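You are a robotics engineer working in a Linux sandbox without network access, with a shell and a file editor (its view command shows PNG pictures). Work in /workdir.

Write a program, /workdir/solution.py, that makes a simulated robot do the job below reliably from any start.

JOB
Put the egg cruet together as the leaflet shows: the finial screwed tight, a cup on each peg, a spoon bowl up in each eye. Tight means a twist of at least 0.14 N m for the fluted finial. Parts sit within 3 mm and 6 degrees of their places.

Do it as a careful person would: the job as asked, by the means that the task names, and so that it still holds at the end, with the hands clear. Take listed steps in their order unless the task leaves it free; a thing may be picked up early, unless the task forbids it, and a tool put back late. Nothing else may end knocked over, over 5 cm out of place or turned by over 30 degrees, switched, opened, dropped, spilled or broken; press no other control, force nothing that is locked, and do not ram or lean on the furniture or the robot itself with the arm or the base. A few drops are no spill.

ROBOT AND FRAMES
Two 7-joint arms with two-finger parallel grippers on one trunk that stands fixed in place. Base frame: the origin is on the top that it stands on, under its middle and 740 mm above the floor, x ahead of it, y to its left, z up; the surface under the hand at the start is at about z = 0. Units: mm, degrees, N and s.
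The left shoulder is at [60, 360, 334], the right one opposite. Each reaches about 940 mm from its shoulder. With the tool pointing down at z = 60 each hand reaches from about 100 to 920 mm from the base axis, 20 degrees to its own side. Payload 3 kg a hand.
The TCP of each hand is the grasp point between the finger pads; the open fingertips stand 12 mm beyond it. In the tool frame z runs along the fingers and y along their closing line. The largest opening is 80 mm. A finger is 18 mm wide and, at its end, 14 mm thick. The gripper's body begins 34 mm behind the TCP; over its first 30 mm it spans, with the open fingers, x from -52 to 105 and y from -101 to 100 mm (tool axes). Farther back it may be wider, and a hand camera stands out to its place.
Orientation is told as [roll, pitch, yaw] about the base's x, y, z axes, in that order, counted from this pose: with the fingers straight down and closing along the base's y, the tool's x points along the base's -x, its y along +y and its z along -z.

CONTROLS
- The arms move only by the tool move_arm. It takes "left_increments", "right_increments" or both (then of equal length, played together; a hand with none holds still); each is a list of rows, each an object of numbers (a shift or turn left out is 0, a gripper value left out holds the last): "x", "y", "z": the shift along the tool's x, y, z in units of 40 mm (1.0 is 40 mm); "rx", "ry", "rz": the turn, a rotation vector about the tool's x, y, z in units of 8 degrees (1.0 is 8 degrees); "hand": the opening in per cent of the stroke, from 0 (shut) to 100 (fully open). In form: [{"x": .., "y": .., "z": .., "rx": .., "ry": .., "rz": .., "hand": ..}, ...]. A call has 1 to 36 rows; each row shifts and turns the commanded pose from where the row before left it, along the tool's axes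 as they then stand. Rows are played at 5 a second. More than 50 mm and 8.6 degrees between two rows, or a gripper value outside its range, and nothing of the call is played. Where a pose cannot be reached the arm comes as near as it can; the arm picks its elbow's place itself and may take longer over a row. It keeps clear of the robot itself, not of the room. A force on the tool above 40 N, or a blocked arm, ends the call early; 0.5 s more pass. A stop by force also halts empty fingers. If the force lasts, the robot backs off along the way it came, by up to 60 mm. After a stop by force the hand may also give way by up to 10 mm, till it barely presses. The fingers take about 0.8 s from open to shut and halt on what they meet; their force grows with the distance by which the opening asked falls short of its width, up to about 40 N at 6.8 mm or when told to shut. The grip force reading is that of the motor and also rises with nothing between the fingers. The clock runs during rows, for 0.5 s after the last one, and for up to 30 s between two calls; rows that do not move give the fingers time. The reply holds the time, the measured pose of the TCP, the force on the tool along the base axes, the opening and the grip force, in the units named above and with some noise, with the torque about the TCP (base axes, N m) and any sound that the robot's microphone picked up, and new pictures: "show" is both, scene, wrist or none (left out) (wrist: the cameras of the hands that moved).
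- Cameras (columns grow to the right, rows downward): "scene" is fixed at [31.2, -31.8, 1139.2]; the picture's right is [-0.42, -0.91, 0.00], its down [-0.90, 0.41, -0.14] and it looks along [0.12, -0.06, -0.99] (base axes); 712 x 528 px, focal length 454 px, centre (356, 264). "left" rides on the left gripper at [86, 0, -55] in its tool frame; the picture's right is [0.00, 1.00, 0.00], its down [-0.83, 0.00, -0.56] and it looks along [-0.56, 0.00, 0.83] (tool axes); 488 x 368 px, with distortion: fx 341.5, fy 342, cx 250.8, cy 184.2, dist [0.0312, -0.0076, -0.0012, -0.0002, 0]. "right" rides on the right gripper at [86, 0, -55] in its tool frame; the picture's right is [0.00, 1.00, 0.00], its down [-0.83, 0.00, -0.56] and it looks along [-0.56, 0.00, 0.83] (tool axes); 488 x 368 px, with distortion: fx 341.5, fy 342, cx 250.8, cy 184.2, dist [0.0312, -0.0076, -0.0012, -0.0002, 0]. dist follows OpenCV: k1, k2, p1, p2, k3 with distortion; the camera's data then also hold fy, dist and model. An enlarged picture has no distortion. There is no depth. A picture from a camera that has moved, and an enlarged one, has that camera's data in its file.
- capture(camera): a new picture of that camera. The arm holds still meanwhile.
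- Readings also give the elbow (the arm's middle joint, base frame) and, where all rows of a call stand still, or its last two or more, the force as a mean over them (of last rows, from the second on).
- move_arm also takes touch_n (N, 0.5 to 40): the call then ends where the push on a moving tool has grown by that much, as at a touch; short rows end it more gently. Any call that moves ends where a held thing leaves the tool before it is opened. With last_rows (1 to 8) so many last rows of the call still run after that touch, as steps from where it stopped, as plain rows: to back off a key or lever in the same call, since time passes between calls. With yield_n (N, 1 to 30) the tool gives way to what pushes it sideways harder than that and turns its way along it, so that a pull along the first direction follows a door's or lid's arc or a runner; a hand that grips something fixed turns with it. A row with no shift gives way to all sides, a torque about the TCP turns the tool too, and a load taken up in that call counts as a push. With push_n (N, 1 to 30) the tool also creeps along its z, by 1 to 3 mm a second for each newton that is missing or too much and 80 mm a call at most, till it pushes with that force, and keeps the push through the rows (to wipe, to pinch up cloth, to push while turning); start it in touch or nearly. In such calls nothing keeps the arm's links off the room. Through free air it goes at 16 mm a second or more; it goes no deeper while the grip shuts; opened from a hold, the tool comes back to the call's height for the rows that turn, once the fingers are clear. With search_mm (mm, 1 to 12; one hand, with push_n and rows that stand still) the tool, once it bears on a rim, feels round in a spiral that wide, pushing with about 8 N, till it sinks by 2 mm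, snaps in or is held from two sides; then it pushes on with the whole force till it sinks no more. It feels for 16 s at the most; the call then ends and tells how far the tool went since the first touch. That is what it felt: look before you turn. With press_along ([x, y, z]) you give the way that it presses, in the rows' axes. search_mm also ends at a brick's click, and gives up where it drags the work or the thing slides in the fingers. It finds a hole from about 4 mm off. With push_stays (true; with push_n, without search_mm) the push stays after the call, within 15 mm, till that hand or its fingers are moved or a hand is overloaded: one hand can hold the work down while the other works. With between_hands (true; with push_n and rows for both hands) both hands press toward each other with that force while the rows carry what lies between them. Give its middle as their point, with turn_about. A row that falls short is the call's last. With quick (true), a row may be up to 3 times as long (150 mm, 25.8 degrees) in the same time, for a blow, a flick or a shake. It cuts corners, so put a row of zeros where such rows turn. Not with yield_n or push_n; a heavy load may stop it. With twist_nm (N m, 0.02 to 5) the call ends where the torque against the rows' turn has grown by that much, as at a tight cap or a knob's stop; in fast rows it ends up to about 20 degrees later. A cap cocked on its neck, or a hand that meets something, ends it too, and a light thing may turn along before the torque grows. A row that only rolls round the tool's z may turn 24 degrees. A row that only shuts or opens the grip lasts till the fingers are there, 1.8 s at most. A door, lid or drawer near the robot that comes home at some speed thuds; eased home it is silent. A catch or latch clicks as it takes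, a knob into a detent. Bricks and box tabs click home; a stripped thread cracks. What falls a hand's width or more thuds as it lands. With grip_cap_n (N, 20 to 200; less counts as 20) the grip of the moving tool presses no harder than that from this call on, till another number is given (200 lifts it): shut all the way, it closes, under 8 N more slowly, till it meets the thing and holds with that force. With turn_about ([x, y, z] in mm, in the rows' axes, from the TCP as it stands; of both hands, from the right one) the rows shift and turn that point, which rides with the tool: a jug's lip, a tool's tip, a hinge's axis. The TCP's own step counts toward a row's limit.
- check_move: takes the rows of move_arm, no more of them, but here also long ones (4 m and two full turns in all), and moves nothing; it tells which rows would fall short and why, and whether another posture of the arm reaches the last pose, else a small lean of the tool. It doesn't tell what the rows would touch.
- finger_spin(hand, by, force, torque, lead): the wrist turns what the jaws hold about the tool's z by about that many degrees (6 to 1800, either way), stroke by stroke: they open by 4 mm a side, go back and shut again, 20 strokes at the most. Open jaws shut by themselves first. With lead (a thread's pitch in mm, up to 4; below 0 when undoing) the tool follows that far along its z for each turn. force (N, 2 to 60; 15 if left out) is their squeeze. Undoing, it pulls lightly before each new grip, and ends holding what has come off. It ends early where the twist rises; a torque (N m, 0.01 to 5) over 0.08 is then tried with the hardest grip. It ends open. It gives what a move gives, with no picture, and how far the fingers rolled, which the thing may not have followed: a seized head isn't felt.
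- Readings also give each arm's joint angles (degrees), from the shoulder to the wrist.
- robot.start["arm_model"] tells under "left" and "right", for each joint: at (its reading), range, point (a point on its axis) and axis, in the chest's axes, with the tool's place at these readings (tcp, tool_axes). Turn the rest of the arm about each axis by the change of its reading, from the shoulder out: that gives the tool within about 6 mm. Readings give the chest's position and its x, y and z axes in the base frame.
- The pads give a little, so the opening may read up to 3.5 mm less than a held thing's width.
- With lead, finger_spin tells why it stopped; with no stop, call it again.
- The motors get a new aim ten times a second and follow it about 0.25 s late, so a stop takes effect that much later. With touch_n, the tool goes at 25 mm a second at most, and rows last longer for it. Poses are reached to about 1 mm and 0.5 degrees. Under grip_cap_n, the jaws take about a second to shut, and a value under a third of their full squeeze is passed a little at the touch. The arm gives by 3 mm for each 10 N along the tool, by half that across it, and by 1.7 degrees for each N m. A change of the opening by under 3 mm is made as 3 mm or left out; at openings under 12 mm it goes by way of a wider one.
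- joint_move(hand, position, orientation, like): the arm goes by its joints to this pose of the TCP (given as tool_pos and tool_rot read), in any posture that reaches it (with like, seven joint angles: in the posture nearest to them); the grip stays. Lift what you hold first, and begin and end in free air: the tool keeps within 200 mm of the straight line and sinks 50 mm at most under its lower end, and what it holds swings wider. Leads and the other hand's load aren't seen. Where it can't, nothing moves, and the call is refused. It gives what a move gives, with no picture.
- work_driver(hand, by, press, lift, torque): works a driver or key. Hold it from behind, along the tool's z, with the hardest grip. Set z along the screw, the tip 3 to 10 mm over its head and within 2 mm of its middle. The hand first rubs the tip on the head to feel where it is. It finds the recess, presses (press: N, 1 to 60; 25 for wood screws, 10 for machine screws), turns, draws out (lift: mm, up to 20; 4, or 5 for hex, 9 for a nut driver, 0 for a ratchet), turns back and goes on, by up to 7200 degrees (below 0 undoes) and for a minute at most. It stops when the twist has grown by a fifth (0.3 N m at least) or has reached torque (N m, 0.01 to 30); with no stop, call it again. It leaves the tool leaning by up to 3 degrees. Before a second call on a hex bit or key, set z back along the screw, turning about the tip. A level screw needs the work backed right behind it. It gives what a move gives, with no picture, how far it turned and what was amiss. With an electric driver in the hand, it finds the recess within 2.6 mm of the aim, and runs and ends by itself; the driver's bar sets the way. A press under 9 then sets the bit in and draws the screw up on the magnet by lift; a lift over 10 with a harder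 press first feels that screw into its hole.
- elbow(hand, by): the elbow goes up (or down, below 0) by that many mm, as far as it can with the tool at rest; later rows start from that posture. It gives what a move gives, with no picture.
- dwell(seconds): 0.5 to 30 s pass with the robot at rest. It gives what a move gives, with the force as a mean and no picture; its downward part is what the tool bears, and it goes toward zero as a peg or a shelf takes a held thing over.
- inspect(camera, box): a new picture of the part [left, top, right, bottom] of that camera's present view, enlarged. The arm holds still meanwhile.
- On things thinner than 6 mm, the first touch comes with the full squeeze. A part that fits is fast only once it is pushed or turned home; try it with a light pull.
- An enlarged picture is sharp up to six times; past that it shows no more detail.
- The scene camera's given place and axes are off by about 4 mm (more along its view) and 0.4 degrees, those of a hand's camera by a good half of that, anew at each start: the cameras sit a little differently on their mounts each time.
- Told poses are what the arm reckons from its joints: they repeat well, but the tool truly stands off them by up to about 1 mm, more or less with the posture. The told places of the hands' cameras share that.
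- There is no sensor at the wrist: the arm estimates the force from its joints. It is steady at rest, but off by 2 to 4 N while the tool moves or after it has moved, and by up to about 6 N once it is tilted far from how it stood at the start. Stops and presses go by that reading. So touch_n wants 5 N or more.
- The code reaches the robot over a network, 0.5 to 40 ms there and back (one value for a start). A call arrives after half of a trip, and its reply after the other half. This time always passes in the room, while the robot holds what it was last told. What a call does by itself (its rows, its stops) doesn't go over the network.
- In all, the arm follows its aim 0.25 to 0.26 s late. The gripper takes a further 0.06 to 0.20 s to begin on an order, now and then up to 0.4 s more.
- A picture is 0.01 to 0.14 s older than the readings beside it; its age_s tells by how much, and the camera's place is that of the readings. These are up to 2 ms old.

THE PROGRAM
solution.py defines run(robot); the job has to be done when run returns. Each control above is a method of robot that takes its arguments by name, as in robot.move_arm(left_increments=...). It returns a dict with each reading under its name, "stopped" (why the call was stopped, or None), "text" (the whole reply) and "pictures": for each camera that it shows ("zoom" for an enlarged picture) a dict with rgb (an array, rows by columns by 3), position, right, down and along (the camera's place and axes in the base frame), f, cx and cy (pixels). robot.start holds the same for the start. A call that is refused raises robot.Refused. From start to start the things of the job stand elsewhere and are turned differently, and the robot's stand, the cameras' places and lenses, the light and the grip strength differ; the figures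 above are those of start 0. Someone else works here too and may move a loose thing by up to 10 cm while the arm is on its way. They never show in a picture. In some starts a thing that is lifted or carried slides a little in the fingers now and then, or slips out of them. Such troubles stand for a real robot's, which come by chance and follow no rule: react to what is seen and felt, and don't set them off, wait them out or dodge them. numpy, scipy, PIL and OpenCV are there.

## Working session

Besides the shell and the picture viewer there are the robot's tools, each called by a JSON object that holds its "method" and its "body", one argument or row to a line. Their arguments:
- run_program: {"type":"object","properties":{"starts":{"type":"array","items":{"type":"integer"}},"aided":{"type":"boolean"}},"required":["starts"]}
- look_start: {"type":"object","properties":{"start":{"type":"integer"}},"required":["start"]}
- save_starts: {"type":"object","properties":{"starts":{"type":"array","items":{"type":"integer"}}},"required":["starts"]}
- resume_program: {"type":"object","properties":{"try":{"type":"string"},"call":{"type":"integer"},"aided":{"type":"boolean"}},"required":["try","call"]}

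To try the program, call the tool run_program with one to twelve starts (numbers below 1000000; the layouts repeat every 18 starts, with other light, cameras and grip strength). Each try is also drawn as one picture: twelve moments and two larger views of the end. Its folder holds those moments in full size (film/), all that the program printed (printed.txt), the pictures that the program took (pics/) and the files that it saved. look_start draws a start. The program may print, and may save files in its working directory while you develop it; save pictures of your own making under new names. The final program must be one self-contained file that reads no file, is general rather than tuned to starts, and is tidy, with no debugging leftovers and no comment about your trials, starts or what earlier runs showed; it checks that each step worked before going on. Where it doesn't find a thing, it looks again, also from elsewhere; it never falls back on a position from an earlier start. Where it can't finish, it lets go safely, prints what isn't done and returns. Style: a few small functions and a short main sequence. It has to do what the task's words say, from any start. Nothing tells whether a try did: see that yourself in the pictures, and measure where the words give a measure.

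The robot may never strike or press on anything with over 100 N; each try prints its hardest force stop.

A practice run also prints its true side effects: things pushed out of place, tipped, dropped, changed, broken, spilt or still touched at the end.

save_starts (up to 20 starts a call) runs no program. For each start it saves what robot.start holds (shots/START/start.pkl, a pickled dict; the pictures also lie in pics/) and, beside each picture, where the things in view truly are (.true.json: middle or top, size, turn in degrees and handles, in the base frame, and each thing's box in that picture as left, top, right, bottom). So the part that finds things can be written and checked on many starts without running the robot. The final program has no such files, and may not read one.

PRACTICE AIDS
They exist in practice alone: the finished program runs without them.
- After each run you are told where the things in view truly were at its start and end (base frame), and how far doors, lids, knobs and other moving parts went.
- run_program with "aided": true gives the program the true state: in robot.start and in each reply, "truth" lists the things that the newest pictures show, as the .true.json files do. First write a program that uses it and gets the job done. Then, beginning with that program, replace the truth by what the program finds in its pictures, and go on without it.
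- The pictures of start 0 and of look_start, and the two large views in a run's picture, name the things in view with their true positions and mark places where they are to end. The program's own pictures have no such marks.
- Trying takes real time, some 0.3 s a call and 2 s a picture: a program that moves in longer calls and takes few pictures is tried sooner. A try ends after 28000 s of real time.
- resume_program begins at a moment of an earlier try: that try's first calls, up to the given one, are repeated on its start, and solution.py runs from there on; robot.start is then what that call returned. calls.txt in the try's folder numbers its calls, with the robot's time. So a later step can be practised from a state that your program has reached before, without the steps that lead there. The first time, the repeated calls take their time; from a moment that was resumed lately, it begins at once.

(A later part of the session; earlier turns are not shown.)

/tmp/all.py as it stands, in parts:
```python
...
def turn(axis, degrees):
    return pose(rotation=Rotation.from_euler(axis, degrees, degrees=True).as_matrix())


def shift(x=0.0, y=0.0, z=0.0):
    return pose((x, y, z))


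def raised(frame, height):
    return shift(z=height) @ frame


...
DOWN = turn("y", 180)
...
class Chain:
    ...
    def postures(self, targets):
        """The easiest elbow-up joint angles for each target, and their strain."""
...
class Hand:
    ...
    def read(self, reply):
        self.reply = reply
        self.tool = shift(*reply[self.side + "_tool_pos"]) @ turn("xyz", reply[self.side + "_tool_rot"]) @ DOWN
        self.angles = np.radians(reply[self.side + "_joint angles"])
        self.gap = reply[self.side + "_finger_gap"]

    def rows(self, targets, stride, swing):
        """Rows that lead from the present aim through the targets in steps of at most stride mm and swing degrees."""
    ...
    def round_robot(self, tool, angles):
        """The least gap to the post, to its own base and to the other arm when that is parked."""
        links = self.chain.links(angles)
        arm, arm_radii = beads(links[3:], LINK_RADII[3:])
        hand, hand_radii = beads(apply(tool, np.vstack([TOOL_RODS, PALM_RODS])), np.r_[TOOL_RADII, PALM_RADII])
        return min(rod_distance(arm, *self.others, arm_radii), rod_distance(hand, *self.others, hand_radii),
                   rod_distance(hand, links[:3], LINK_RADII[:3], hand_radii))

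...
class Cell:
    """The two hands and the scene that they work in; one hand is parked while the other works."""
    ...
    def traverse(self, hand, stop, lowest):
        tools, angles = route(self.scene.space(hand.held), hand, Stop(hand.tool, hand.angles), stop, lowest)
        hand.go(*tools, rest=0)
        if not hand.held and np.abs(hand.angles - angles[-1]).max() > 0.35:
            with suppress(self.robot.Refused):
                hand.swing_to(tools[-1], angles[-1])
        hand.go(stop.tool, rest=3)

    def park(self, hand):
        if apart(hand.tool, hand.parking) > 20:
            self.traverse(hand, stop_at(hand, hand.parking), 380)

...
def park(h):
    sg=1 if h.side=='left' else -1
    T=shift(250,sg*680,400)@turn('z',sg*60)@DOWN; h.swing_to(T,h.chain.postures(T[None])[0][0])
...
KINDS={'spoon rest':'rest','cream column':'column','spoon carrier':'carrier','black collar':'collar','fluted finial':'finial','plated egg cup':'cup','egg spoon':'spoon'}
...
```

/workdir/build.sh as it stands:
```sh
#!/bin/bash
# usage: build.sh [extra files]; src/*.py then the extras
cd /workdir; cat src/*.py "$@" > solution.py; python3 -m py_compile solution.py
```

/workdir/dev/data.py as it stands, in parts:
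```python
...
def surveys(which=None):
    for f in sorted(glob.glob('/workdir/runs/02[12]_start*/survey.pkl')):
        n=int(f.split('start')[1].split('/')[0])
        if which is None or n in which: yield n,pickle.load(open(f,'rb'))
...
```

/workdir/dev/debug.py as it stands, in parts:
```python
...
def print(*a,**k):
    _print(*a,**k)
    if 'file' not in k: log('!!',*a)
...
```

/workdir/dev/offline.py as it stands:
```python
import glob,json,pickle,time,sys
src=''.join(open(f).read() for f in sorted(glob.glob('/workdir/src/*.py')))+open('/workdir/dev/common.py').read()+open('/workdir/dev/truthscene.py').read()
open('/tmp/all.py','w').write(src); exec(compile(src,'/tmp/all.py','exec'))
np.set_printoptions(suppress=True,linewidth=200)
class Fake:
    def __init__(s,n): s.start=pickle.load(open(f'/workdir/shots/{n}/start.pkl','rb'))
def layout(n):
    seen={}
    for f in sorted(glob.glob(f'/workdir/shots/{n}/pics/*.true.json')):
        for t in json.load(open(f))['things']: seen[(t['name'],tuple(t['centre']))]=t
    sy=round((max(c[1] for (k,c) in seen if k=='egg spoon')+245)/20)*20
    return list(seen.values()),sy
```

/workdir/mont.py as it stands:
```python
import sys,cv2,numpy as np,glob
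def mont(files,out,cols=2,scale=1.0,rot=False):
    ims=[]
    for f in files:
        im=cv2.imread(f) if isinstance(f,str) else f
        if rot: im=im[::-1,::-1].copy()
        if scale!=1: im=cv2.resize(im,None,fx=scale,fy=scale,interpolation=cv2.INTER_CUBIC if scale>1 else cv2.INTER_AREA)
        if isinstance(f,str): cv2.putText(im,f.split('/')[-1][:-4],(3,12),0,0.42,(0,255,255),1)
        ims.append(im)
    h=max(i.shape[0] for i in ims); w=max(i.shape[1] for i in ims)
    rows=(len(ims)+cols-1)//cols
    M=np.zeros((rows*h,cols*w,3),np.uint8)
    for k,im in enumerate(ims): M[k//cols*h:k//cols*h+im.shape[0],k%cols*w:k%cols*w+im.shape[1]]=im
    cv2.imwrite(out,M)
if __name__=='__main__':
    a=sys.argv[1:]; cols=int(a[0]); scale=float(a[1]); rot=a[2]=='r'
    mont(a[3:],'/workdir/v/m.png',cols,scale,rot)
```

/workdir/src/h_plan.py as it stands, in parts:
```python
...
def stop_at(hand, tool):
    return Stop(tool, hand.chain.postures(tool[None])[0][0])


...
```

```bash
cd /workdir; L=runs/026_start38/log.txt; grep -v -E "identify|usual|find_|calibrate" $L | cut -c1-175 | sed -n '1,200p' | awk 'NR>14' | head -130
```

```text
[159 334s] choose_plan carrier [ 482. -313.   17.] left cost 1.0 | (480 -312 25) yaw -174 tilt 38 -> (356 -121 111) yaw -29 tilt 38 cpu 1
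[160 334s]   confirm carrier d [-0.9  0.   0.   0.  -0.  -0. ] share 0.73 shown 1.00 ev 382 (481.2 -312.7 9.0) ln 0.0
[167 344s] take gap 70.6 cpu 0
[172 354s]   measure_hold carrier d [ 1.4  0.2  1.1  0.2 -0.1  0. ] share 0.65 shown 0.72 ev 213 (353.4 -119.3 152.1) ln 0.5
[176 360s]   * move_arm row 4 (left hand): changed by as much as was asked;   [358.3, -122.6, 151.4] F [-0.6, -0.5, 0.0] gap 70.6
[177 370s]   * move_arm row 4 (left hand): it sank and bears again, or is held from two sides;   [357.5, -120.6, 111.2] F [-0.6, -1.5, 2.2] gap 70.6
[177 370s] lower True dz -0.9 cpu 0
[181 374s]   seen_in_seat carrier d [-1.3  0.3 -0.4  0.2 -0.  -0. ] share 0.65 shown 1.00 ev 296 (354.9 -118.9 95.1) ln 0.2
[193 404s] choose_plan collar [284. 141.  16.] right cost 1.9 | (283 140 24) yaw 179 tilt 14 -> (355 -119 126) yaw 60 tilt 14 cpu 2
[194 404s]   confirm collar d [ 0.2 -0.3  0.  -0.   0.  -0. ] share 0.86 shown 1.00 ev 88 (284.2 140.6 9.0) ln 0.0
[202 417s] take gap 18.3 cpu 0
[206 424s]   measure_hold collar d [ 0.1 -0.9 -0.1  0.4 -0.1  0. ] share 0.65 shown 0.74 ev 33 (354.9 -121.7 152.9) ln 0.4
[210 431s] lower True dz 0.0 cpu 0
[214 436s]   seen_in_seat collar d [-0.  -0.1 -0.1 -0.1 -0.1  0.1] share 0.72 shown 1.00 ev 63 (355.3 -120.3 111.4) ln 0.1
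[218 443s]   confirm finial d [ 1.3 -1.8  0.   0.   0.5  0.5] share 0.45 shown 1.00 ev 44 (476.2 -27.3 21.9) ln 90.1
[218 443s] choose_plan none cpu 1
[225 467s] choose_plan finial [496. -32.  22.] left cost 2.0 | (496 -32 26) yaw -14 tilt 0 -> (436 -300 25) yaw 0 tilt 0 cpu 1
[226 467s]   confirm finial d [-1.7  1.7  0.1  0.  -0.7 -0.1] share 0.43 shown 1.00 ev 32 (475.0 -25.2 21.7) ln 89.4
[234 480s] take gap 24.6 cpu 0
[238 486s]   measure_hold finial d [ 0.1  0.2 -0.2 -0.   0.2  0.3] share 0.46 shown 0.72 ev 26 (415.9 -299.8 42.4) ln 90.2
[244 495s] make_room done cpu 6
[256 530s] choose_plan finial [ 436. -300.   21.] right cost 0.5 | (438 -300 28) yaw 0 tilt 29 -> (361 -116 155) yaw -149 tilt -59 cpu 0
[257 530s]   confirm finial d [ 1.2 -1.3  0.2 -0.  -0.7 -0. ] share 0.48 shown 1.00 ev 56 (417.0 -301.4 21.3) ln 89.1
[265 542s] take gap 24.6 cpu 0
[270 553s]   measure_hold finial d [-0.8 -0.4 -0.2  0.7  1.1 -0.8] share 0.48 shown 0.55 ev 29 (354.9 -120.8 153.7) ln 1.8
[274 559s]   * move_arm row 4 (right hand): changed by as much as was asked;   [361.9, -116.3, 154.9] F [0.2, -3.9, 2.3] gap 24.6
[274 559s] lower True dz 0.7 cpu 0
[278 564s]   seen_in_seat finial d [ 0.9  0.3  1.2  0.  -0.  -1. ] share 0.53 shown 1.00 ev 73 (354.6 -120.9 133.7) ln 0.0
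[308 759s]   * finger_spin the twist at the wrist rose to the torque asked for  [355.6, -119.6, 149.4] F [-0.4, -0.7, 0.1] gap 39.8
[310 762s] tighten done cpu 1
[317 776s] choose_plan cup [501. 134.  36.] right cost 0.2 | (500 136 60) yaw 105 tilt 44 -> (356 -43 76) yaw 45 tilt 45 cpu 1
[318 776s]   confirm cup d [ 0.8 -1.4  0.  -0.  -0.  -0. ] share 0.87 shown 1.00 ev 168 (501.5 133.1 9.0) ln 0.0
[324 785s] take gap 41.7 cpu 0
[328 792s]   measure_hold cup d [-2.6 -1.   0.3  0.6  0.5  0.3] share 0.72 shown 0.49 ev 59 (356.0 -46.0 55.3) ln 0.9
[332 798s] lower True dz -2.8 cpu 0
[336 803s]   seen_in_seat cup d [-0.3  0.4 -0.4 -0.   0.4  0. ] share 0.77 shown 1.00 ev 137 (354.7 -45.2 25.1) ln 0.4
[346 829s] choose_plan cup [383. 249.  36.] left cost 0.1 | (384 248 60) yaw -15 tilt 44 -> (422 -83 76) yaw -29 tilt 45 cpu 0
[347 829s]   confirm cup d [-0.2  0.2  0.1  0.   0.  -0. ] share 0.84 shown 1.00 ev 160 (382.6 249.5 9.1) ln 0.0
[355 842s] take gap 41.3 cpu 0
[359 848s]   measure_hold cup d [0.5 0.1 0.6 0.1 1.4 0.2] share 0.72 shown 0.54 ev 66 (418.1 -81.9 56.3) ln 1.3
[363 854s]   * move_arm row 7 (left hand): changed by as much as was asked;   [422.9, -84.2, 76.2] F [-1.9, 1.3, -0.6] gap 41.3
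[363 854s] lower True dz -0.7 cpu 0
[367 858s]   seen_in_seat cup d [-0.1  0.1 -0.6  0.1  0.4  0. ] share 0.82 shown 1.00 ev 154 (420.1 -82.5 24.9) ln 0.4
[375 872s] choose_plan cup [323. 273.  36.] left cost 0.2 | (325 271 60) yaw -29 tilt 44 -> (422 -158 76) yaw -14 tilt 45 cpu 0
[376 872s]   confirm cup d [-1.9  1.6  0.   0.   0.  -0. ] share 0.88 shown 1.00 ev 172 (321.6 274.6 9.0) ln 0.0
[384 884s] take gap 43.3 cpu 0
[388 892s]   measure_hold cup d [-1.1  0.2 -0.2 -0.4  1.7 -0.3] share 0.76 shown 0.55 ev 72 (419.4 -156.7 56.6) ln 1.6
[391 897s] lower True dz -0.2 cpu 0
[395 902s]   seen_in_seat cup d [ 0.5  0.5 -0.8  0.   0.5  0. ] share 0.79 shown 1.00 ev 143 (420.8 -157.3 24.7) ln 0.5
[402 917s] choose_plan cup [332. 103.  36.] left cost 0.2 | (332 101 60) yaw -60 tilt 37 -> (356 -196 76) yaw -59 tilt 38 cpu 1
[403 917s]   confirm cup d [-0.2 -0.2  0.   0.   0.  -0. ] share 0.87 shown 1.00 ev 170 (331.6 103.2 9.0) ln 0.0
[409 926s] take gap 42.5 cpu 0
[413 935s]   measure_hold cup d [ 1.2  0.2  0.2 -0.2  0.6 -0.1] share 0.71 shown 0.55 ev 66 (354.4 -194.3 56.5) ln 0.6
[417 941s] lower True dz -0.6 cpu 0
[421 946s]   seen_in_seat cup d [ 0.5 -0.4 -0.2 -0.   0.5  0. ] share 0.81 shown 1.00 ev 150 (355.3 -195.9 25.3) ln 0.5
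[434 979s] choose_plan cup [219. 226.  36.] right cost 0.4 | (220 226 60) yaw 0 tilt 45 -> (289 -80 76) yaw 120 tilt 45 cpu 1
[435 979s]   confirm cup d [ 0.2 -1.  -0.   0.   0.   0. ] share 0.85 shown 1.00 ev 164 (219.0 225.3 9.0) ln 0.0
[441 988s] take gap 42.1 cpu 0
[445 995s]   measure_hold cup d [-1.5 -0.8  0.5 -0.2  0.5 -0.5] share 0.83 shown 0.50 ev 78 (289.6 -84.9 55.0) ln 1.1
[448 1000s] lower True dz -1.9 cpu 0
[452 1004s]   seen_in_seat cup d [-0.5  1.2 -0.5 -0.   0.6  0. ] share 0.83 shown 1.00 ev 155 (289.5 -83.9 25.0) ln 0.6
[462 1036s] choose_plan cup [110.  33.  27.] left cost 3.9 | (112 32 51) yaw -14 tilt 44 -> (288 -157 76) yaw -179 tilt 45 cpu 5
[463 1036s]   confirm cup d [-0.6 -0.1 -0.   0.   0.   0. ] share 0.83 shown 1.00 ev 158 (109.8 33.2 -0.1) ln 0.0
[471 1048s] take gap 42.1 cpu 0
[476 1059s]   measure_hold cup d [-0.4  0.2 -0.1  0.3  1.2  0.3] share 0.82 shown 0.53 ev 82 (289.2 -157.9 55.2) ln 1.4
[480 1065s] lower True dz -0.4 cpu 0
[484 1070s]   seen_in_seat cup d [ 1.3  0.6 -0.3  0.2  0.4  0. ] share 0.82 shown 1.00 ev 154 (289.0 -158.4 25.2) ln 0.5
[487 1080s] choose_plan spoon [ 314. -365.   64.] left cost 1.0 | (314 -363 113) yaw 90 tilt 29 -> (371 -94 178) yaw -29 tilt 29 cpu 1
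[488 1080s]   confirm spoon d [-0.5  0.  -0.   0.5 -1.3  0.3] share 0.42 shown 1.00 ev 6 (314.6 -365.0 9.0) ln 1.4
[488 1080s] drop [('spoon', [314.0, -365.0, 64.0])] cpu 0
[488 1080s] !! Trying anew: the spoon is not where it was seen
[538 1194s] choose_plan spoon [ 315. -415.   64.] left cost 1.3 | (314 -413 113) yaw 90 tilt 29 -> (371 -94 178) yaw -29 tilt 29 cpu 1
[539 1194s]   confirm spoon d [-0.7 -0.   0.  -0.3 -1.6 -0. ] share 0.42 shown 1.00 ev 6 (314.6 -415.4 9.0) ln 1.6
[539 1194s] drop [('spoon', [315.0, -415.0, 64.0])] cpu 0
[539 1194s] !! Trying anew: the spoon is not where it was seen
[588 1297s] choose_plan spoon [ 315. -465.   64.] right cost 2.6 | (316 -465 109) yaw 0 tilt 45 -> (369 -96 173) yaw -119 tilt 45 cpu 4
[589 1297s]   confirm spoon d [-0.3 -0.9 -0.   0.3 -1.1 -0.1] share 0.50 shown 1.00 ev 11 (314.8 -466.1 9.0) ln 1.2
[595 1307s] take gap 17.9 cpu 0
[599 1316s]   measure_hold spoon d [-1.7 -1.  -1.3 -0.5 -1.1  0. ] share 0.59 shown 0.86 ev 18 (369.6 -98.5 127.4) ln 1.3
[603 1321s]   measure_hold spoon d [ 0.1 -0.2  0.2 -1.1 -0.3  0.8] share 0.56 shown 0.86 ev 15 (371.2 -95.7 117.1) ln 0.6
[603 1321s]   see_carrier carrier d [ 1.2  1.6 -0.  -0.   0.   2.6] share 0.56 shown 0.09 ev 18 (357.3 -120.5 95.5) ln 0.0
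[607 1326s]   measure_hold spoon d [-0.7 -0.1  0.4 -0.2  0.   0.1] share 0.63 shown 0.86 ev 20 (373.1 -94.7 117.0) ln 0.5
[607 1326s]   see_carrier carrier d [-0.1  0.   0.  -0.  -0.   0.3] share 0.54 shown 0.09 ev 16 (357.2 -120.4 95.5) ln 0.0
[611 1330s]   measure_hold spoon d [-0.7 -0.   0.4 -0.1  0.1  0. ] share 0.65 shown 0.86 ev 22 (373.1 -94.9 116.7) ln 0.6
[611 1330s]   see_carrier carrier d [ 0.   0.1  0.  -0.  -0.  -0.1] share 0.56 shown 0.08 ev 18 (357.3 -120.4 95.5) ln 0.1
[615 1335s]   measure_hold spoon d [ 0.1 -0.2 -0.1 -0.3  0.   0.1] share 0.63 shown 0.87 ev 21 (372.4 -94.8 117.6) ln 0.1
[615 1335s]   see_carrier carrier d [ 0.2 -0.3  0.  -0.  -0.   0.1] share 0.55 shown 0.08 ev 16 (357.2 -120.7 95.5) ln 0.1
[622 1344s]   measure_hold spoon d [-0.  -0.2  0.  -0.3  0.   0.1] share 0.57 shown 0.87 ev 17 (372.5 -95.5 127.8) ln 0.4
[626 1348s]   measure_hold spoon d [-0.2 -0.1  0.1 -0.1  0.   0.1] share 0.61 shown 0.87 ev 19 (372.2 -95.2 116.8) ln 0.3
[626 1348s]   see_carrier carrier d [ 1.3  1.3  0.  -0.  -0.   3.6] share 0.49 shown 0.09 ev 13 (359.0 -121.1 95.5) ln 0.1
[630 1353s]   measure_hold spoon d [-1.   0.1  0.6  0.1  0.1 -0.1] share 0.64 shown 0.86 ev 21 (372.8 -94.6 116.3) ln 0.3
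[630 1353s]   see_carrier carrier d [-1.3 -1.   0.  -0.  -0.  -3.2] share 0.51 shown 0.09 ev 13 (357.4 -120.6 95.5) ln 0.1
[634 1358s]   measure_hold spoon d [-1.   0.1  0.6  0.1  0.1 -0.1] share 0.64 shown 0.86 ev 21 (372.1 -95.7 116.7) ln 0.2
[634 1358s]   see_carrier carrier d [-0.4 -0.3  0.  -0.  -0.  -0.4] share 0.56 shown 0.09 ev 19 (357.0 -120.4 95.5) ln 0.2
[638 1363s]   measure_hold spoon d [-0.7 -0.   0.4 -0.   0.1 -0. ] share 0.65 shown 0.86 ev 22 (372.7 -94.4 116.9) ln 0.2
[638 1363s]   see_carrier carrier d [ 0.   0.3  0.  -0.  -0.   0.1] share 0.53 shown 0.09 ev 15 (357.2 -120.3 95.5) ln 0.2
[643 1368s]   measure_hold spoon d [-0.  -0.1  0.  -0.2  0.   0.1] share 0.59 shown 0.87 ev 17 (372.5 -94.9 127.1) ln 0.4
[647 1373s]   measure_hold spoon d [ 0.1 -0.1 -0.  -0.2  0.   0.1] share 0.57 shown 0.86 ev 16 (371.2 -95.7 117.9) ln 0.3
[647 1373s]   see_carrier carrier d [-0.   0.1  0.  -0.  -0.  -0.2] share 0.56 shown 0.09 ev 19 (357.3 -120.2 95.5) ln 0.2
[651 1378s]   measure_hold spoon d [-0.4 -0.1  0.2 -0.2  0.   0. ] share 0.65 shown 0.86 ev 22 (372.7 -94.2 117.2) ln 0.5
[651 1378s]   see_carrier carrier d [-0.4 -0.6  0.   0.  -0.  -1. ] share 0.53 shown 0.08 ev 14 (356.6 -120.2 95.5) ln 0.2
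[655 1382s]   measure_hold spoon d [-1.4 -0.1  1.2 -0.  -0.1 -0.1] share 0.63 shown 0.87 ev 20 (373.2 -95.3 116.0) ln 0.5
[655 1382s]   see_carrier carrier d [ 0.8  0.2  0.   0.  -0.   1.1] share 0.56 shown 0.08 ev 17 (357.2 -120.7 95.6) ln 0.2
[659 1387s]   measure_hold spoon d [-0.1 -0.   0.1 -0.   0.   0. ] share 0.62 shown 0.87 ev 20 (372.0 -95.7 117.3) ln 0.3
[659 1387s]   see_carrier carrier d [ 1.   0.8  0.  -0.  -0.   2.4] share 0.51 shown 0.09 ev 15 (358.4 -121.1 95.6) ln 0.2
[662 1392s] !! Trying anew: the spoon does not go into its eye
[662 1392s] END real 1615 cpu 224
```

```bash
cd /workdir && rm -f v/m.png; R=runs/026_start38; python3 mont.py 2 1.35 n $R/o488_confirm_spoon.png $R/o589_confirm_spoon.png $R/o607_measure_hold_spoon.png $R/o607_see_carrier_carrier.png
```

```text
(no output)
```

View /workdir/v/m.png

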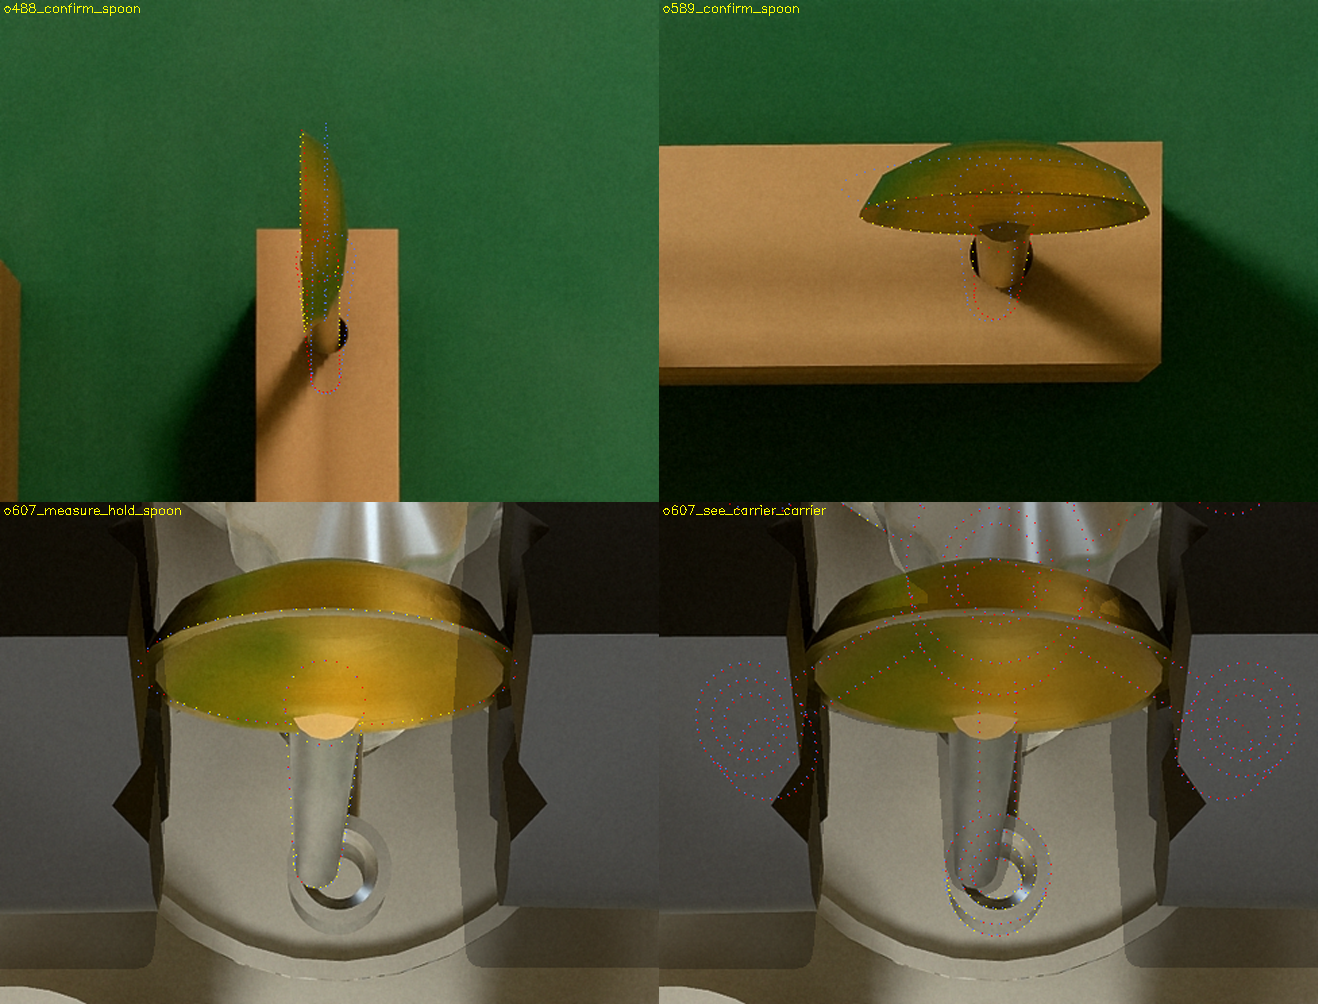

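```bash
cd /workdir && for s in 36 37; do grep -v -E "usual|find_|calibrate" runs/026_start$s/log.txt | sed -n '/seen_in_seat carrier/,$p' | cut -c1-170 | head -16; echo; done; grep -E "finial|leaflet" runs/026_start39/log.txt | head -6 | cut -c1-170; grep -E "collar" runs/026_start39/log.txt | cut -c1-170
```

```text
[158 317s]   seen_in_seat carrier d [ 0.4 -0.2 -0.7  0.1 -0.3 -0.3] share 0.65 shown 0.95 ev 287 (355.7 -120.4 94.8) ln 0.3
[162 326s] choose_plan none cpu 1
[162 326s] choose_plan none cpu 2
[163 346s]   * move_arm reach  [169.3, 240.5, 290.3] F [1.8, 1.6, 0.5] gap 80.0
[163 346s] !! Trying anew: the right hand did not get through: out of reach
[168 352s] choose_plan none cpu 1
[168 352s] choose_plan none cpu 2
[169 374s]   * move_arm reach  [169.7, 239.8, 288.6] F [-1.7, 2.3, 0.2] gap 80.0
[169 374s] !! Trying anew: the right hand did not get through: out of reach
[174 380s] choose_plan none cpu 2
[174 380s] choose_plan none cpu 2
[175 405s]   * move_arm reach  [169.7, 239.2, 288.7] F [1.0, 0.4, 1.8] gap 80.0
[175 405s] !! Trying anew: the right hand did not get through: out of reach
[181 414s] choose_plan none cpu 2
[181 414s] choose_plan none cpu 2
[182 438s]   * move_arm reach  [168.1, 237.5, 287.8] F [1.0, 0.8, 0.3] gap 80.0

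[168 339s]   seen_in_seat carrier d [-0.4  0.1 -0.5  0.2 -0.2 -0.4] share 0.65 shown 0.93 ev 279 (354.1 -119.7 95.0) ln 0.3
[178 371s]   * move_arm reach  [57.9, 140.9, 380.7] F [0.5, 1.1, 2.7] gap 80.1
[178 371s] !! Trying anew: the left hand did not get through: out of reach
[186 390s]   * move_arm reach  [72.4, 130.6, 369.0] F [-0.4, -0.7, 1.1] gap 80.1
[186 390s] !! Trying anew: the left hand did not get through: out of reach
[194 409s]   * move_arm reach  [72.6, 130.7, 368.9] F [-1.4, 2.0, 2.4] gap 80.1
[194 409s] !! Trying anew: the left hand did not get through: out of reach
[202 428s]   * move_arm reach  [72.5, 130.6, 369.6] F [-1.9, 2.0, 1.1] gap 80.1
[202 428s] !! Trying anew: the left hand did not get through: out of reach
[210 446s]   * move_arm reach  [72.7, 130.8, 369.4] F [-0.7, 1.1, 1.2] gap 80.1
[210 446s] !! Trying anew: the left hand did not get through: out of reach
[218 465s]   * move_arm reach  [72.6, 130.7, 369.1] F [-0.5, 2.7, 2.5] gap 80.1
[218 465s] !! Trying anew: the left hand did not get through: out of reach
[226 484s]   * move_arm reach  [73.0, 130.6, 368.7] F [-1.8, -0.4, 1.7] gap 80.1
[226 484s] !! Trying anew: the left hand did not get through: out of reach
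[234 502s]   * move_arm reach  [72.4, 130.7, 369.0] F [-1.7, 0.8, 2.0] gap 80.1

[35 88s]   find_leaflet leaflet d [-39.   -9.5   0.   -0.    0.2   0.9] share 0.77 shown 0.49 ev 253 (535.6 -129.3 0.0) ln 0.2
[39 99s]   find_leaflet leaflet d [-38.7 -11.2   0.    0.    0.3   0.8] share 0.77 shown 0.48 ev 498 (535.8 -131.1 0.0) ln 0.3
[45 111s] identify [ 488. -175.] -> ('finial', [494.5, -153.3, 21.6], 89) cpu 2
[198 390s] !! Trying anew: there is no way to take the finial
[203 402s] !! Trying anew: there is no way to take the finial
[208 414s] !! Trying anew: there is no way to take the finial
[61 142s] identify [182. 240.] -> ('collar', [185.6, 244.0, 9.4], 88) cpu 2
[173 346s] choose_plan collar [185. 243.   9.] left cost 6.3 | (194 243 16) yaw 4 tilt 38 -> (358 -126 127) yaw 119 tilt -52 cpu 1
[174 346s]   confirm collar d [-0.1 -1.6 -0.  -0.   1.   0.7] share 0.88 shown 1.00 ev 62 (192.3 244.9 9.4) ln 90.3
[187 371s]   measure_hold collar d [-0.3  0.5  1.1 -0.4  0.1  0. ] share 0.92 shown 0.75 ev 51 (354.0 -119.0 151.5) ln 0.2
[195 382s]   seen_in_seat collar d [ 0.4 -0.8 -1.3  0.  -0.2 -0.2] share 0.84 shown 1.00 ev 61 (355.0 -118.9 110.2) ln 0.2
```

```bash
cd /workdir && cat > /tmp/t12.py <<'E'
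exec(open('/workdir/dev/data.py').read())
S={n-18:d['truth'] for n,d in surveys()}
for n in range(18):
    truth,sy=layout(n); truth=S.get(n,truth)
    L=[t for t in truth if 'leaflet' in t['name']]
    parts=[t for t in truth if t['name'] in KINDS and KINDS[t['name']]!='spoon']
    odd=['%s(%d,%d)%s'%(KINDS[t['name']][:3],*t['centre'][:2],' L%d'%t['yaw'] if t['tilt']>10 else '') for t in parts if t['tilt']>10 or t['centre'][0]<200 or (t['centre'][0]>485 and abs(t['centre'][1]-sy)<270)]
    print(n,sy,'n=%d'%len(parts),'leaf',[(*map(int,l['centre'][:2]),int(l['yaw'])) for l in L],' '.join(odd))
E
python3 /tmp/t12.py; rm -f v/m.png; ls runs/026_start39/pics | grep -E "left|right" | tail -3; grep -n "identify" runs/026_start39/log.txt | head -2
```

```text
0 -120 n=11 leaf [(630, -113, -88)] col(97,234) cup(129,158) cup(546,273) L4 fin(365,-328) L37
1 -120 n=10 leaf [] col(89,146) cup(107,75) cup(400,323) L-1
2 -120 n=10 leaf [] cup(110,33) cup(501,134)
3 -120 n=10 leaf [] col(186,244) L-85 cup(174,2) cup(130,94)
4 -120 n=10 leaf [] cup(120,245) cup(550,279) L96
5 -20 n=10 leaf [] col(488,55) col(155,238) cup(549,223) L-94
6 -120 n=10 leaf [] cup(374,324) L-10 cup(476,325) L3 cup(535,177) L-77
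7 -120 n=11 leaf [] col(119,-1) cup(137,74) cup(549,173) L-88 cup(488,316) L-39 fin(325,-315) L85
8 -20 n=10 leaf [] cup(166,136) cup(487,235) cup(536,261) L51
9 -120 n=10 leaf [] cup(142,157) cup(421,322) L25
10 -120 n=10 leaf [] cup(171,209) L-165
11 -20 n=11 leaf [(627, -32, -89)] cup(136,104) cup(549,306) L91
12 -120 n=10 leaf [] col(195,264) cup(552,206) L70 fin(381,-332) L-49
13 -20 n=10 leaf [] cup(172,95) cup(576,400) L-48 fin(381,-178) L63
14 -120 n=10 leaf [] col(488,-143) cup(156,169) fin(344,-303) L-18
15 80 n=10 leaf [] col(115,207) cup(258,522) L-4 cup(497,525) L90
16 -120 n=9 leaf [(630, -120, -90)] col(502,-253) cup(451,330) L174 fin(501,-32) L144
17 -20 n=10 leaf [] cup(442,426) L2
264_left.png
269_left.json
269_left.png
7:[44 111s] identify [ 446. -291.] -> ('carrier', [450.4, -279.0, 17.0], 0) cpu 2
8:[45 111s] identify [ 488. -175.] -> ('finial', [494.5, -153.3, 21.6], 89) cpu 2
```

```bash
cd /workdir && cat > dev/reach.py <<'E'


def run(robot):
    import pickle
    cell=Cell(robot); out=[]
    for hand in cell.hands:
        other=cell.hands[hand is cell.hands[0]]
        cell.park(other)
        cell.traverse(hand,stop_at(hand,shift(330,100 if hand.side=='left' else 0,260)@DOWN),380)
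        for p in ((97,234,15),(89,146,15),(119,-1,15),(129,158,51)):
            for tilt in (0,25,50,-25,-50):
                for yaw in range(0,360,30):
                    T=shift(*p)@turn('z',yaw)@turn('y',tilt)@DOWN
                    q,c=hand.chain.postures(T[None])
                    if not np.isfinite(c[0]) and abs(tilt)==25: continue
                    r=robot.check_move(**{hand.side+'_increments':hand.rows([raised(T,100),T],150,45)})
                    out.append((hand.side,p,tilt,yaw,T,r['text']))
    pickle.dump(out,open('reach.pkl','wb'))
E
./build.sh dev/reach.py
```

```text
(no output)
```

{"method": "run_program", "body": {
  "starts": [36]
}}

```text
start 36: the program ran to its end; ended at 45 s after 418 calls; force stops 0; side effects: none; picture: runs/027_start36/film.png
truly, at the start (base frame, mm): spoon rest middle [450.0, 40.0, 24.0], turned -90.0 degrees; cream column middle [356.0, 79.0, 29.0], turned 113.0 degrees; spoon carrier middle [442.0, -339.0, 17.0], turned -66.0 degrees; plated egg cup middle [273.0, 243.0, 36.0], turned 65.0 degrees; egg spoon middle [254.0, -365.0, 65.0], turned -90.0 degrees; plated egg cup middle [130.0, 158.0, 27.0], turned 52.0 degrees; egg spoon middle [254.0, -415.0, 65.0], turned -90.0 degrees; plated egg cup middle [438.0, 218.0, 36.0], turned -117.0 degrees; egg spoon middle [254.0, -465.0, 65.0], turned -90.0 degrees; plated egg cup middle [546.0, 272.0, 19.0], turned 4.0 degrees; egg spoon middle [314.0, -366.0, 65.0], turned -90.0 degrees; plated egg cup middle [481.0, 121.0, 36.0], turned 83.0 degrees; egg spoon middle [314.0, -415.0, 65.0], turned -90.0 degrees; plated egg cup middle [364.0, 200.0, 36.0], turned 132.0 degrees; egg spoon middle [314.0, -465.0, 65.0], turned -90.0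 degrees; fluted finial middle [365.0, -329.0, 22.0], turned 37.0 degrees
truly, at the end (base frame, mm): spoon rest middle [450.0, 40.0, 24.0], turned -90.0 degrees; cream column middle [356.0, 79.0, 29.0], turned 113.0 degrees; spoon carrier middle [442.0, -339.0, 17.0], turned -66.0 degrees; egg spoon middle [254.0, -365.0, 65.0], turned -90.0 degrees; plated egg cup middle [130.0, 158.0, 27.0], turned 52.0 degrees; egg spoon middle [254.0, -415.0, 65.0], turned -90.0 degrees; plated egg cup middle [438.0, 218.0, 36.0], turned -117.0 degrees; egg spoon middle [254.0, -465.0, 65.0], turned -90.0 degrees; plated egg cup middle [546.0, 272.0, 19.0], turned 4.0 degrees; egg spoon middle [314.0, -366.0, 65.0], turned -90.0 degrees; plated egg cup middle [481.0, 121.0, 36.0], turned 83.0 degrees; egg spoon middle [314.0, -415.0, 65.0], turned -90.0 degrees; plated egg cup middle [364.0, 200.0, 36.0], turned 132.0 degrees; egg spoon middle [314.0, -465.0, 65.0], turned -90.0 degrees; fluted finial middle [365.0, -329.0, 22.0], turned 37.0 degrees; cruet stand middle [355.0, -120.0, 73.0], turned -90.0 degrees
```

```bash
cd /workdir && cat > /tmp/t13.py <<'E'
exec(open('/workdir/dev/data.py').read())
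import re,collections
out=pickle.load(open('/workdir/runs/027_start36/reach.pkl','rb'))
C=collections.Counter(re.sub(r'-?\d+(\.\d+)?','#',o[5]) for o in out)
for t,n in C.most_common(9): print(n,t[:420].replace('\n',' | '))
print(len(C))
E
python3 /tmp/t13.py
```

```text
105 every row is in reach
25 right hand would fall short: row #, # (row #: the arm would meet the robot's body; short by # mm and # degrees; no clear posture reaches the last pose from here; it does with the tool turned by [#, #, #] degrees about the base axes)
19 right hand would fall short: row # (row #: the arm would meet the robot's body; short by # mm and # degrees; no clear posture reaches the last pose from here; it does with the tool turned by [#, #, #] degrees about the base axes)
18 left hand would fall short: row #, # (row #: joint #, # at its end (# is at the shoulder); short by # mm and # degrees; another posture of the arm reaches the last pose)
17 right hand would fall short: row #, # (row #: the arm would meet the robot's body; short by # mm and # degrees; no clear posture reaches the last pose from here)
16 left hand would fall short: row #, # (row #: the arm would meet the robot's body; short by # mm and # degrees; no clear posture reaches the last pose from here; it does with the tool turned by [#, #, #] degrees about the base axes)
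16 right hand would fall short: row #, # (row #: the arm would meet the other arm; short by # mm and # degrees; no clear posture reaches the last pose from here)
13 right hand would fall short: row #, #, # (row #: the arm would meet the other arm; short by # mm and # degrees; no clear posture reaches the last pose from here)
13 right hand would fall short: row #, # (row #: the arm would meet the robot's body; short by # mm and # degrees; another posture of the arm reaches the last pose)
45
```

```bash
cd /workdir && cat > /tmp/t13.py <<'E'
exec(open('/workdir/dev/data.py').read())
out=pickle.load(open('/workdir/runs/027_start36/reach.pkl','rb'))
cell=Cell(Fake(0)); H={h.side:h for h in cell.hands}
def code(t):
    if 'every row' in t: return 'Y'
    if 'another posture' in t: return 'p'
    return 'b' if "robot's body" in t else 'o' if 'other arm' in t else 's' if 'itself' in t else 'j' if 'joint' in t else '?'
rows={}
for side,p,tilt,yaw,T,t in out:
    h=H[side]; q,c=h.chain.postures(T[None]); g=h.round_robot(T,q[0])
    rows.setdefault((side,p,tilt),{})[yaw]='%s%4s'%(code(t),'%d'%g if np.isfinite(c[0]) else 'x')
for k,v in rows.items():
    if k[2]>=0: print('%-5s %-14s %3d'%(k[0],k[1],k[2]),' '.join(v.get(y,'     ') for y in range(0,360,30)))
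print([o[5] for o in out if code(o[5]) in '?s'][:2])
print(np.degrees(H['left'].chain.low).round(),np.degrees(H['left'].chain.high).round()); print(H['left'].chain.points.round())
E
python3 /tmp/t13.py
```

```text
left  (97, 234, 15)    0 j   x j   x j   x j   x j   x j   x j   x j   x j   x j   x j   x j   x
left  (97, 234, 15)   50 b   x j   x j   x j   x j   x j   x j   x b   x b -11 Y  14 Y  26 p  27
left  (89, 146, 15)    0 p   x p   x p   x p   x p   x p   x p   x p   x p   x p   x p   x p   x
left  (89, 146, 15)   50 Y  48 j   x j   x j   x j   x j   x j -35 b -52 b -95 Y -54 Y -43 Y  11
left  (119, -1, 15)    0 b -53 Y -52 b -96 b -49 b -22 p -18 p -17 Y -17 Y -25 b -49 Y -22 Y -22
left  (119, -1, 15)   25 Y -28 Y -15 Y  -9 b -50 b -41 j -50 j -73 b -49 b -64 b -59 Y -28 Y -15
left  (119, -1, 15)   50 Y  17 Y  17 Y  20 j   x b -50 b -89 b -95 b -88 b -54 b -16 Y  12 Y  18
left  (129, 158, 51)   0 p  36 p   x p   x p   x p  -1 p   x p   x p   x p   x p   x p   x p   x
left  (129, 158, 51)  50 Y  61 p   x j  -4 j   x j   x j   x j   x p -24 b -53 Y -25 Y   6 Y  38
right (97, 234, 15)    0 o -44 o -47 o -28 o -29 o -29 o -28 o -55 b -58 b -29 b -46 o -49 o -72
right (97, 234, 15)   25 b -27 o -55 o -63 o -80 o -83 o -71 o -66 b -38 b -66 b -30 o -46 b -18
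right (97, 234, 15)   50 o -11 b -54 o -81 o-105 o -99 o-104 o-101 j -75 b -44 b   x Y -13 p  -6
right (89, 146, 15)    0 Y -36 Y -36 Y -37 Y -36 Y -36 Y -36 Y -37 p -36 p -36 p -40 p -40 Y -65
right (89, 146, 15)   25 Y  -7 b  -2 p -13 p -34 p -51 o -62 b -65 p -27 b -84 p -75 Y  -9 Y -28
right (89, 146, 15)   50 Y  11 b  -5 o -33 o -75 o -74 o-108 p-110 p -92 b -95 b   x Y -43 Y  11
right (119, -1, 15)    0 b -53 Y -20 Y -24 b -49 Y -23 Y -17 Y -17 p -17 b -24 b -49 b -96 Y -51
right (119, -1, 15)   25 Y -28 Y -15 Y -29 b -59 b -63 b -50 b -73 j -49 b -60 b -48 Y  -8 Y -15
right (119, -1, 15)   50 Y  17 Y  17 Y  13 b -16 b -55 b -88 b -95 b -90 b -48 j   x Y  20 Y  18
right (129, 158, 51)   0 Y  -8 Y  -8 Y  -8 Y  -8 Y  -8 Y  -8 Y  -8 p  -8 p  -8 p  -9 Y  -5 Y -29
right (129, 158, 51)  25 Y  23 Y  15 p   3 o -11 o -26 o -36 Y -40 p  -5 p -72 Y -46 Y -28 Y   5
right (129, 158, 51)  50 Y  30 Y  11 o -26 o -53 o -71 o -82 o -83 p -56 b -53 Y   x Y   2 Y  36
[]
[-164.  -99. -164.    6. -164.  -33. -209.] [164.  99. 164. 174. 164. 179. 119.]
[[ 60. 360. 334.]
 [ 60. 360. 334.]
 [102. 340. 647.]
 [172. 298. 635.]
 [482. 104. 493.]
 [482. 104. 493.]
 [557.  57. 386.]]
```

View /workdir/runs/026_start36/film.png

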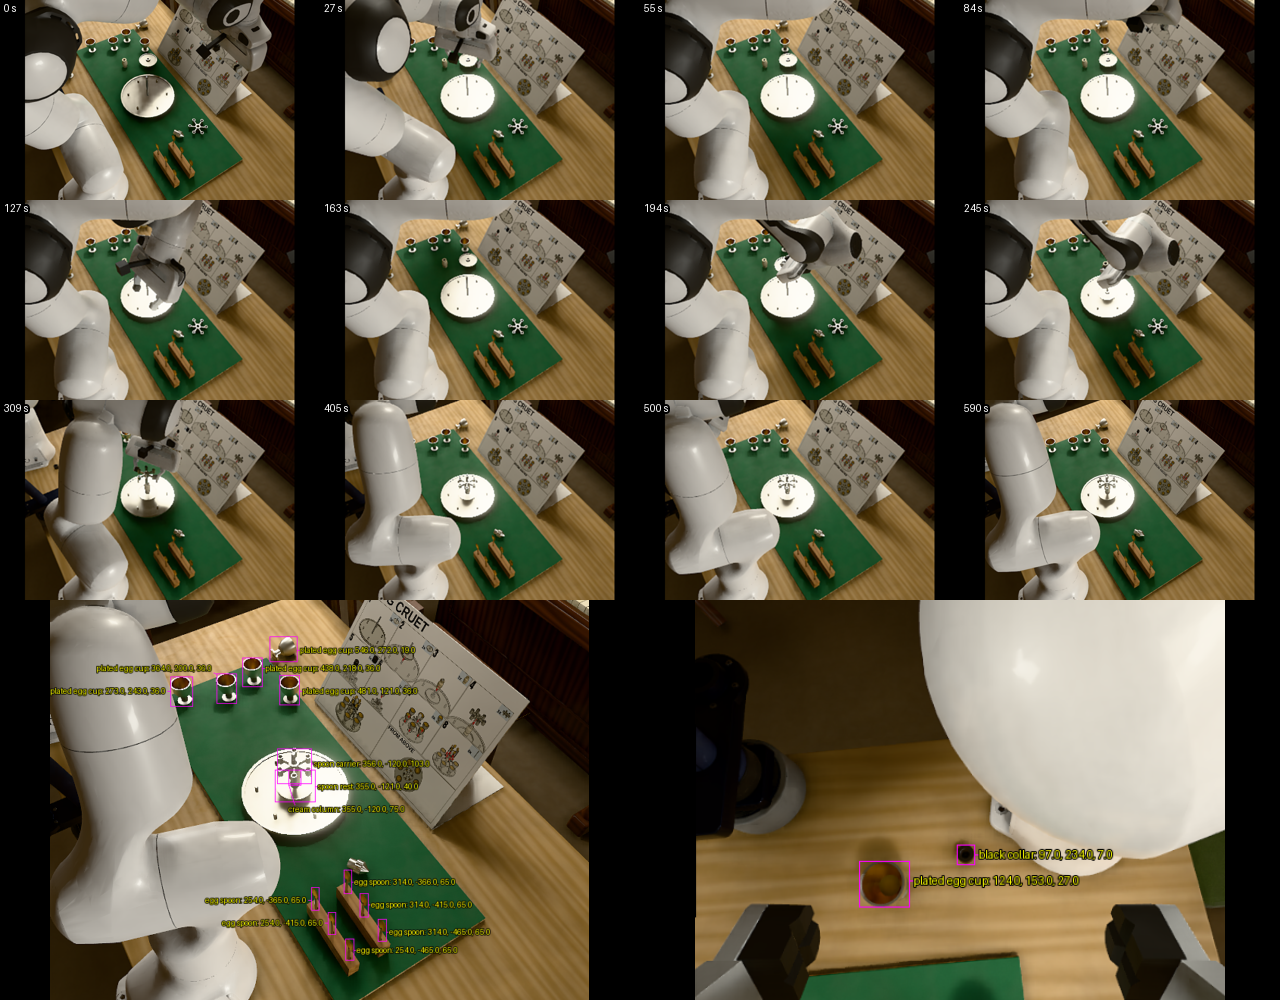

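```bash
cd /workdir && rm -f v/m.png; P=runs/026_start39/pics; ls $P | grep png | sed -n 14,22p | tr '\n' ' '; A=$(ls $P/*_zoom.png | sed -n 2p); python3 mont.py 2 1.2 r $A $P/269_left.png; python3 -c "
import json
for n in (3,16):
  import glob
  for f in glob.glob(f'shots/{n}/pics/*.true.json'):
    for t in json.load(open(f))['things']:
      if 'finial' in t['name']: print(n,t)
"
```

```text
057_zoom.png 058_zoom.png 062_left.png 065_left.png 066_zoom.png 068_zoom.png 069_zoom.png 070_zoom.png 074_left.png 16 {'name': 'fluted finial', 'centre': [501.0, -32.0, 22.0], 'size': [26.0, 26.0, 40.0], 'yaw': 144.0, 'tilt': 90, 'foot_top_z': [9.0, 35.0], 'box': [445, 239, 459, 256]}
16 {'name': 'fluted finial', 'centre': [501.0, -32.0, 22.0], 'size': [26.0, 26.0, 40.0], 'yaw': 144.0, 'tilt': 90, 'foot_top_z': [9.0, 35.0]}
16 {'name': 'fluted finial', 'centre': [501.0, -32.0, 22.0], 'size': [26.0, 26.0, 40.0], 'yaw': 144.0, 'tilt': 90, 'foot_top_z': [9.0, 35.0], 'box': [56, -8, 109, 26]}
```

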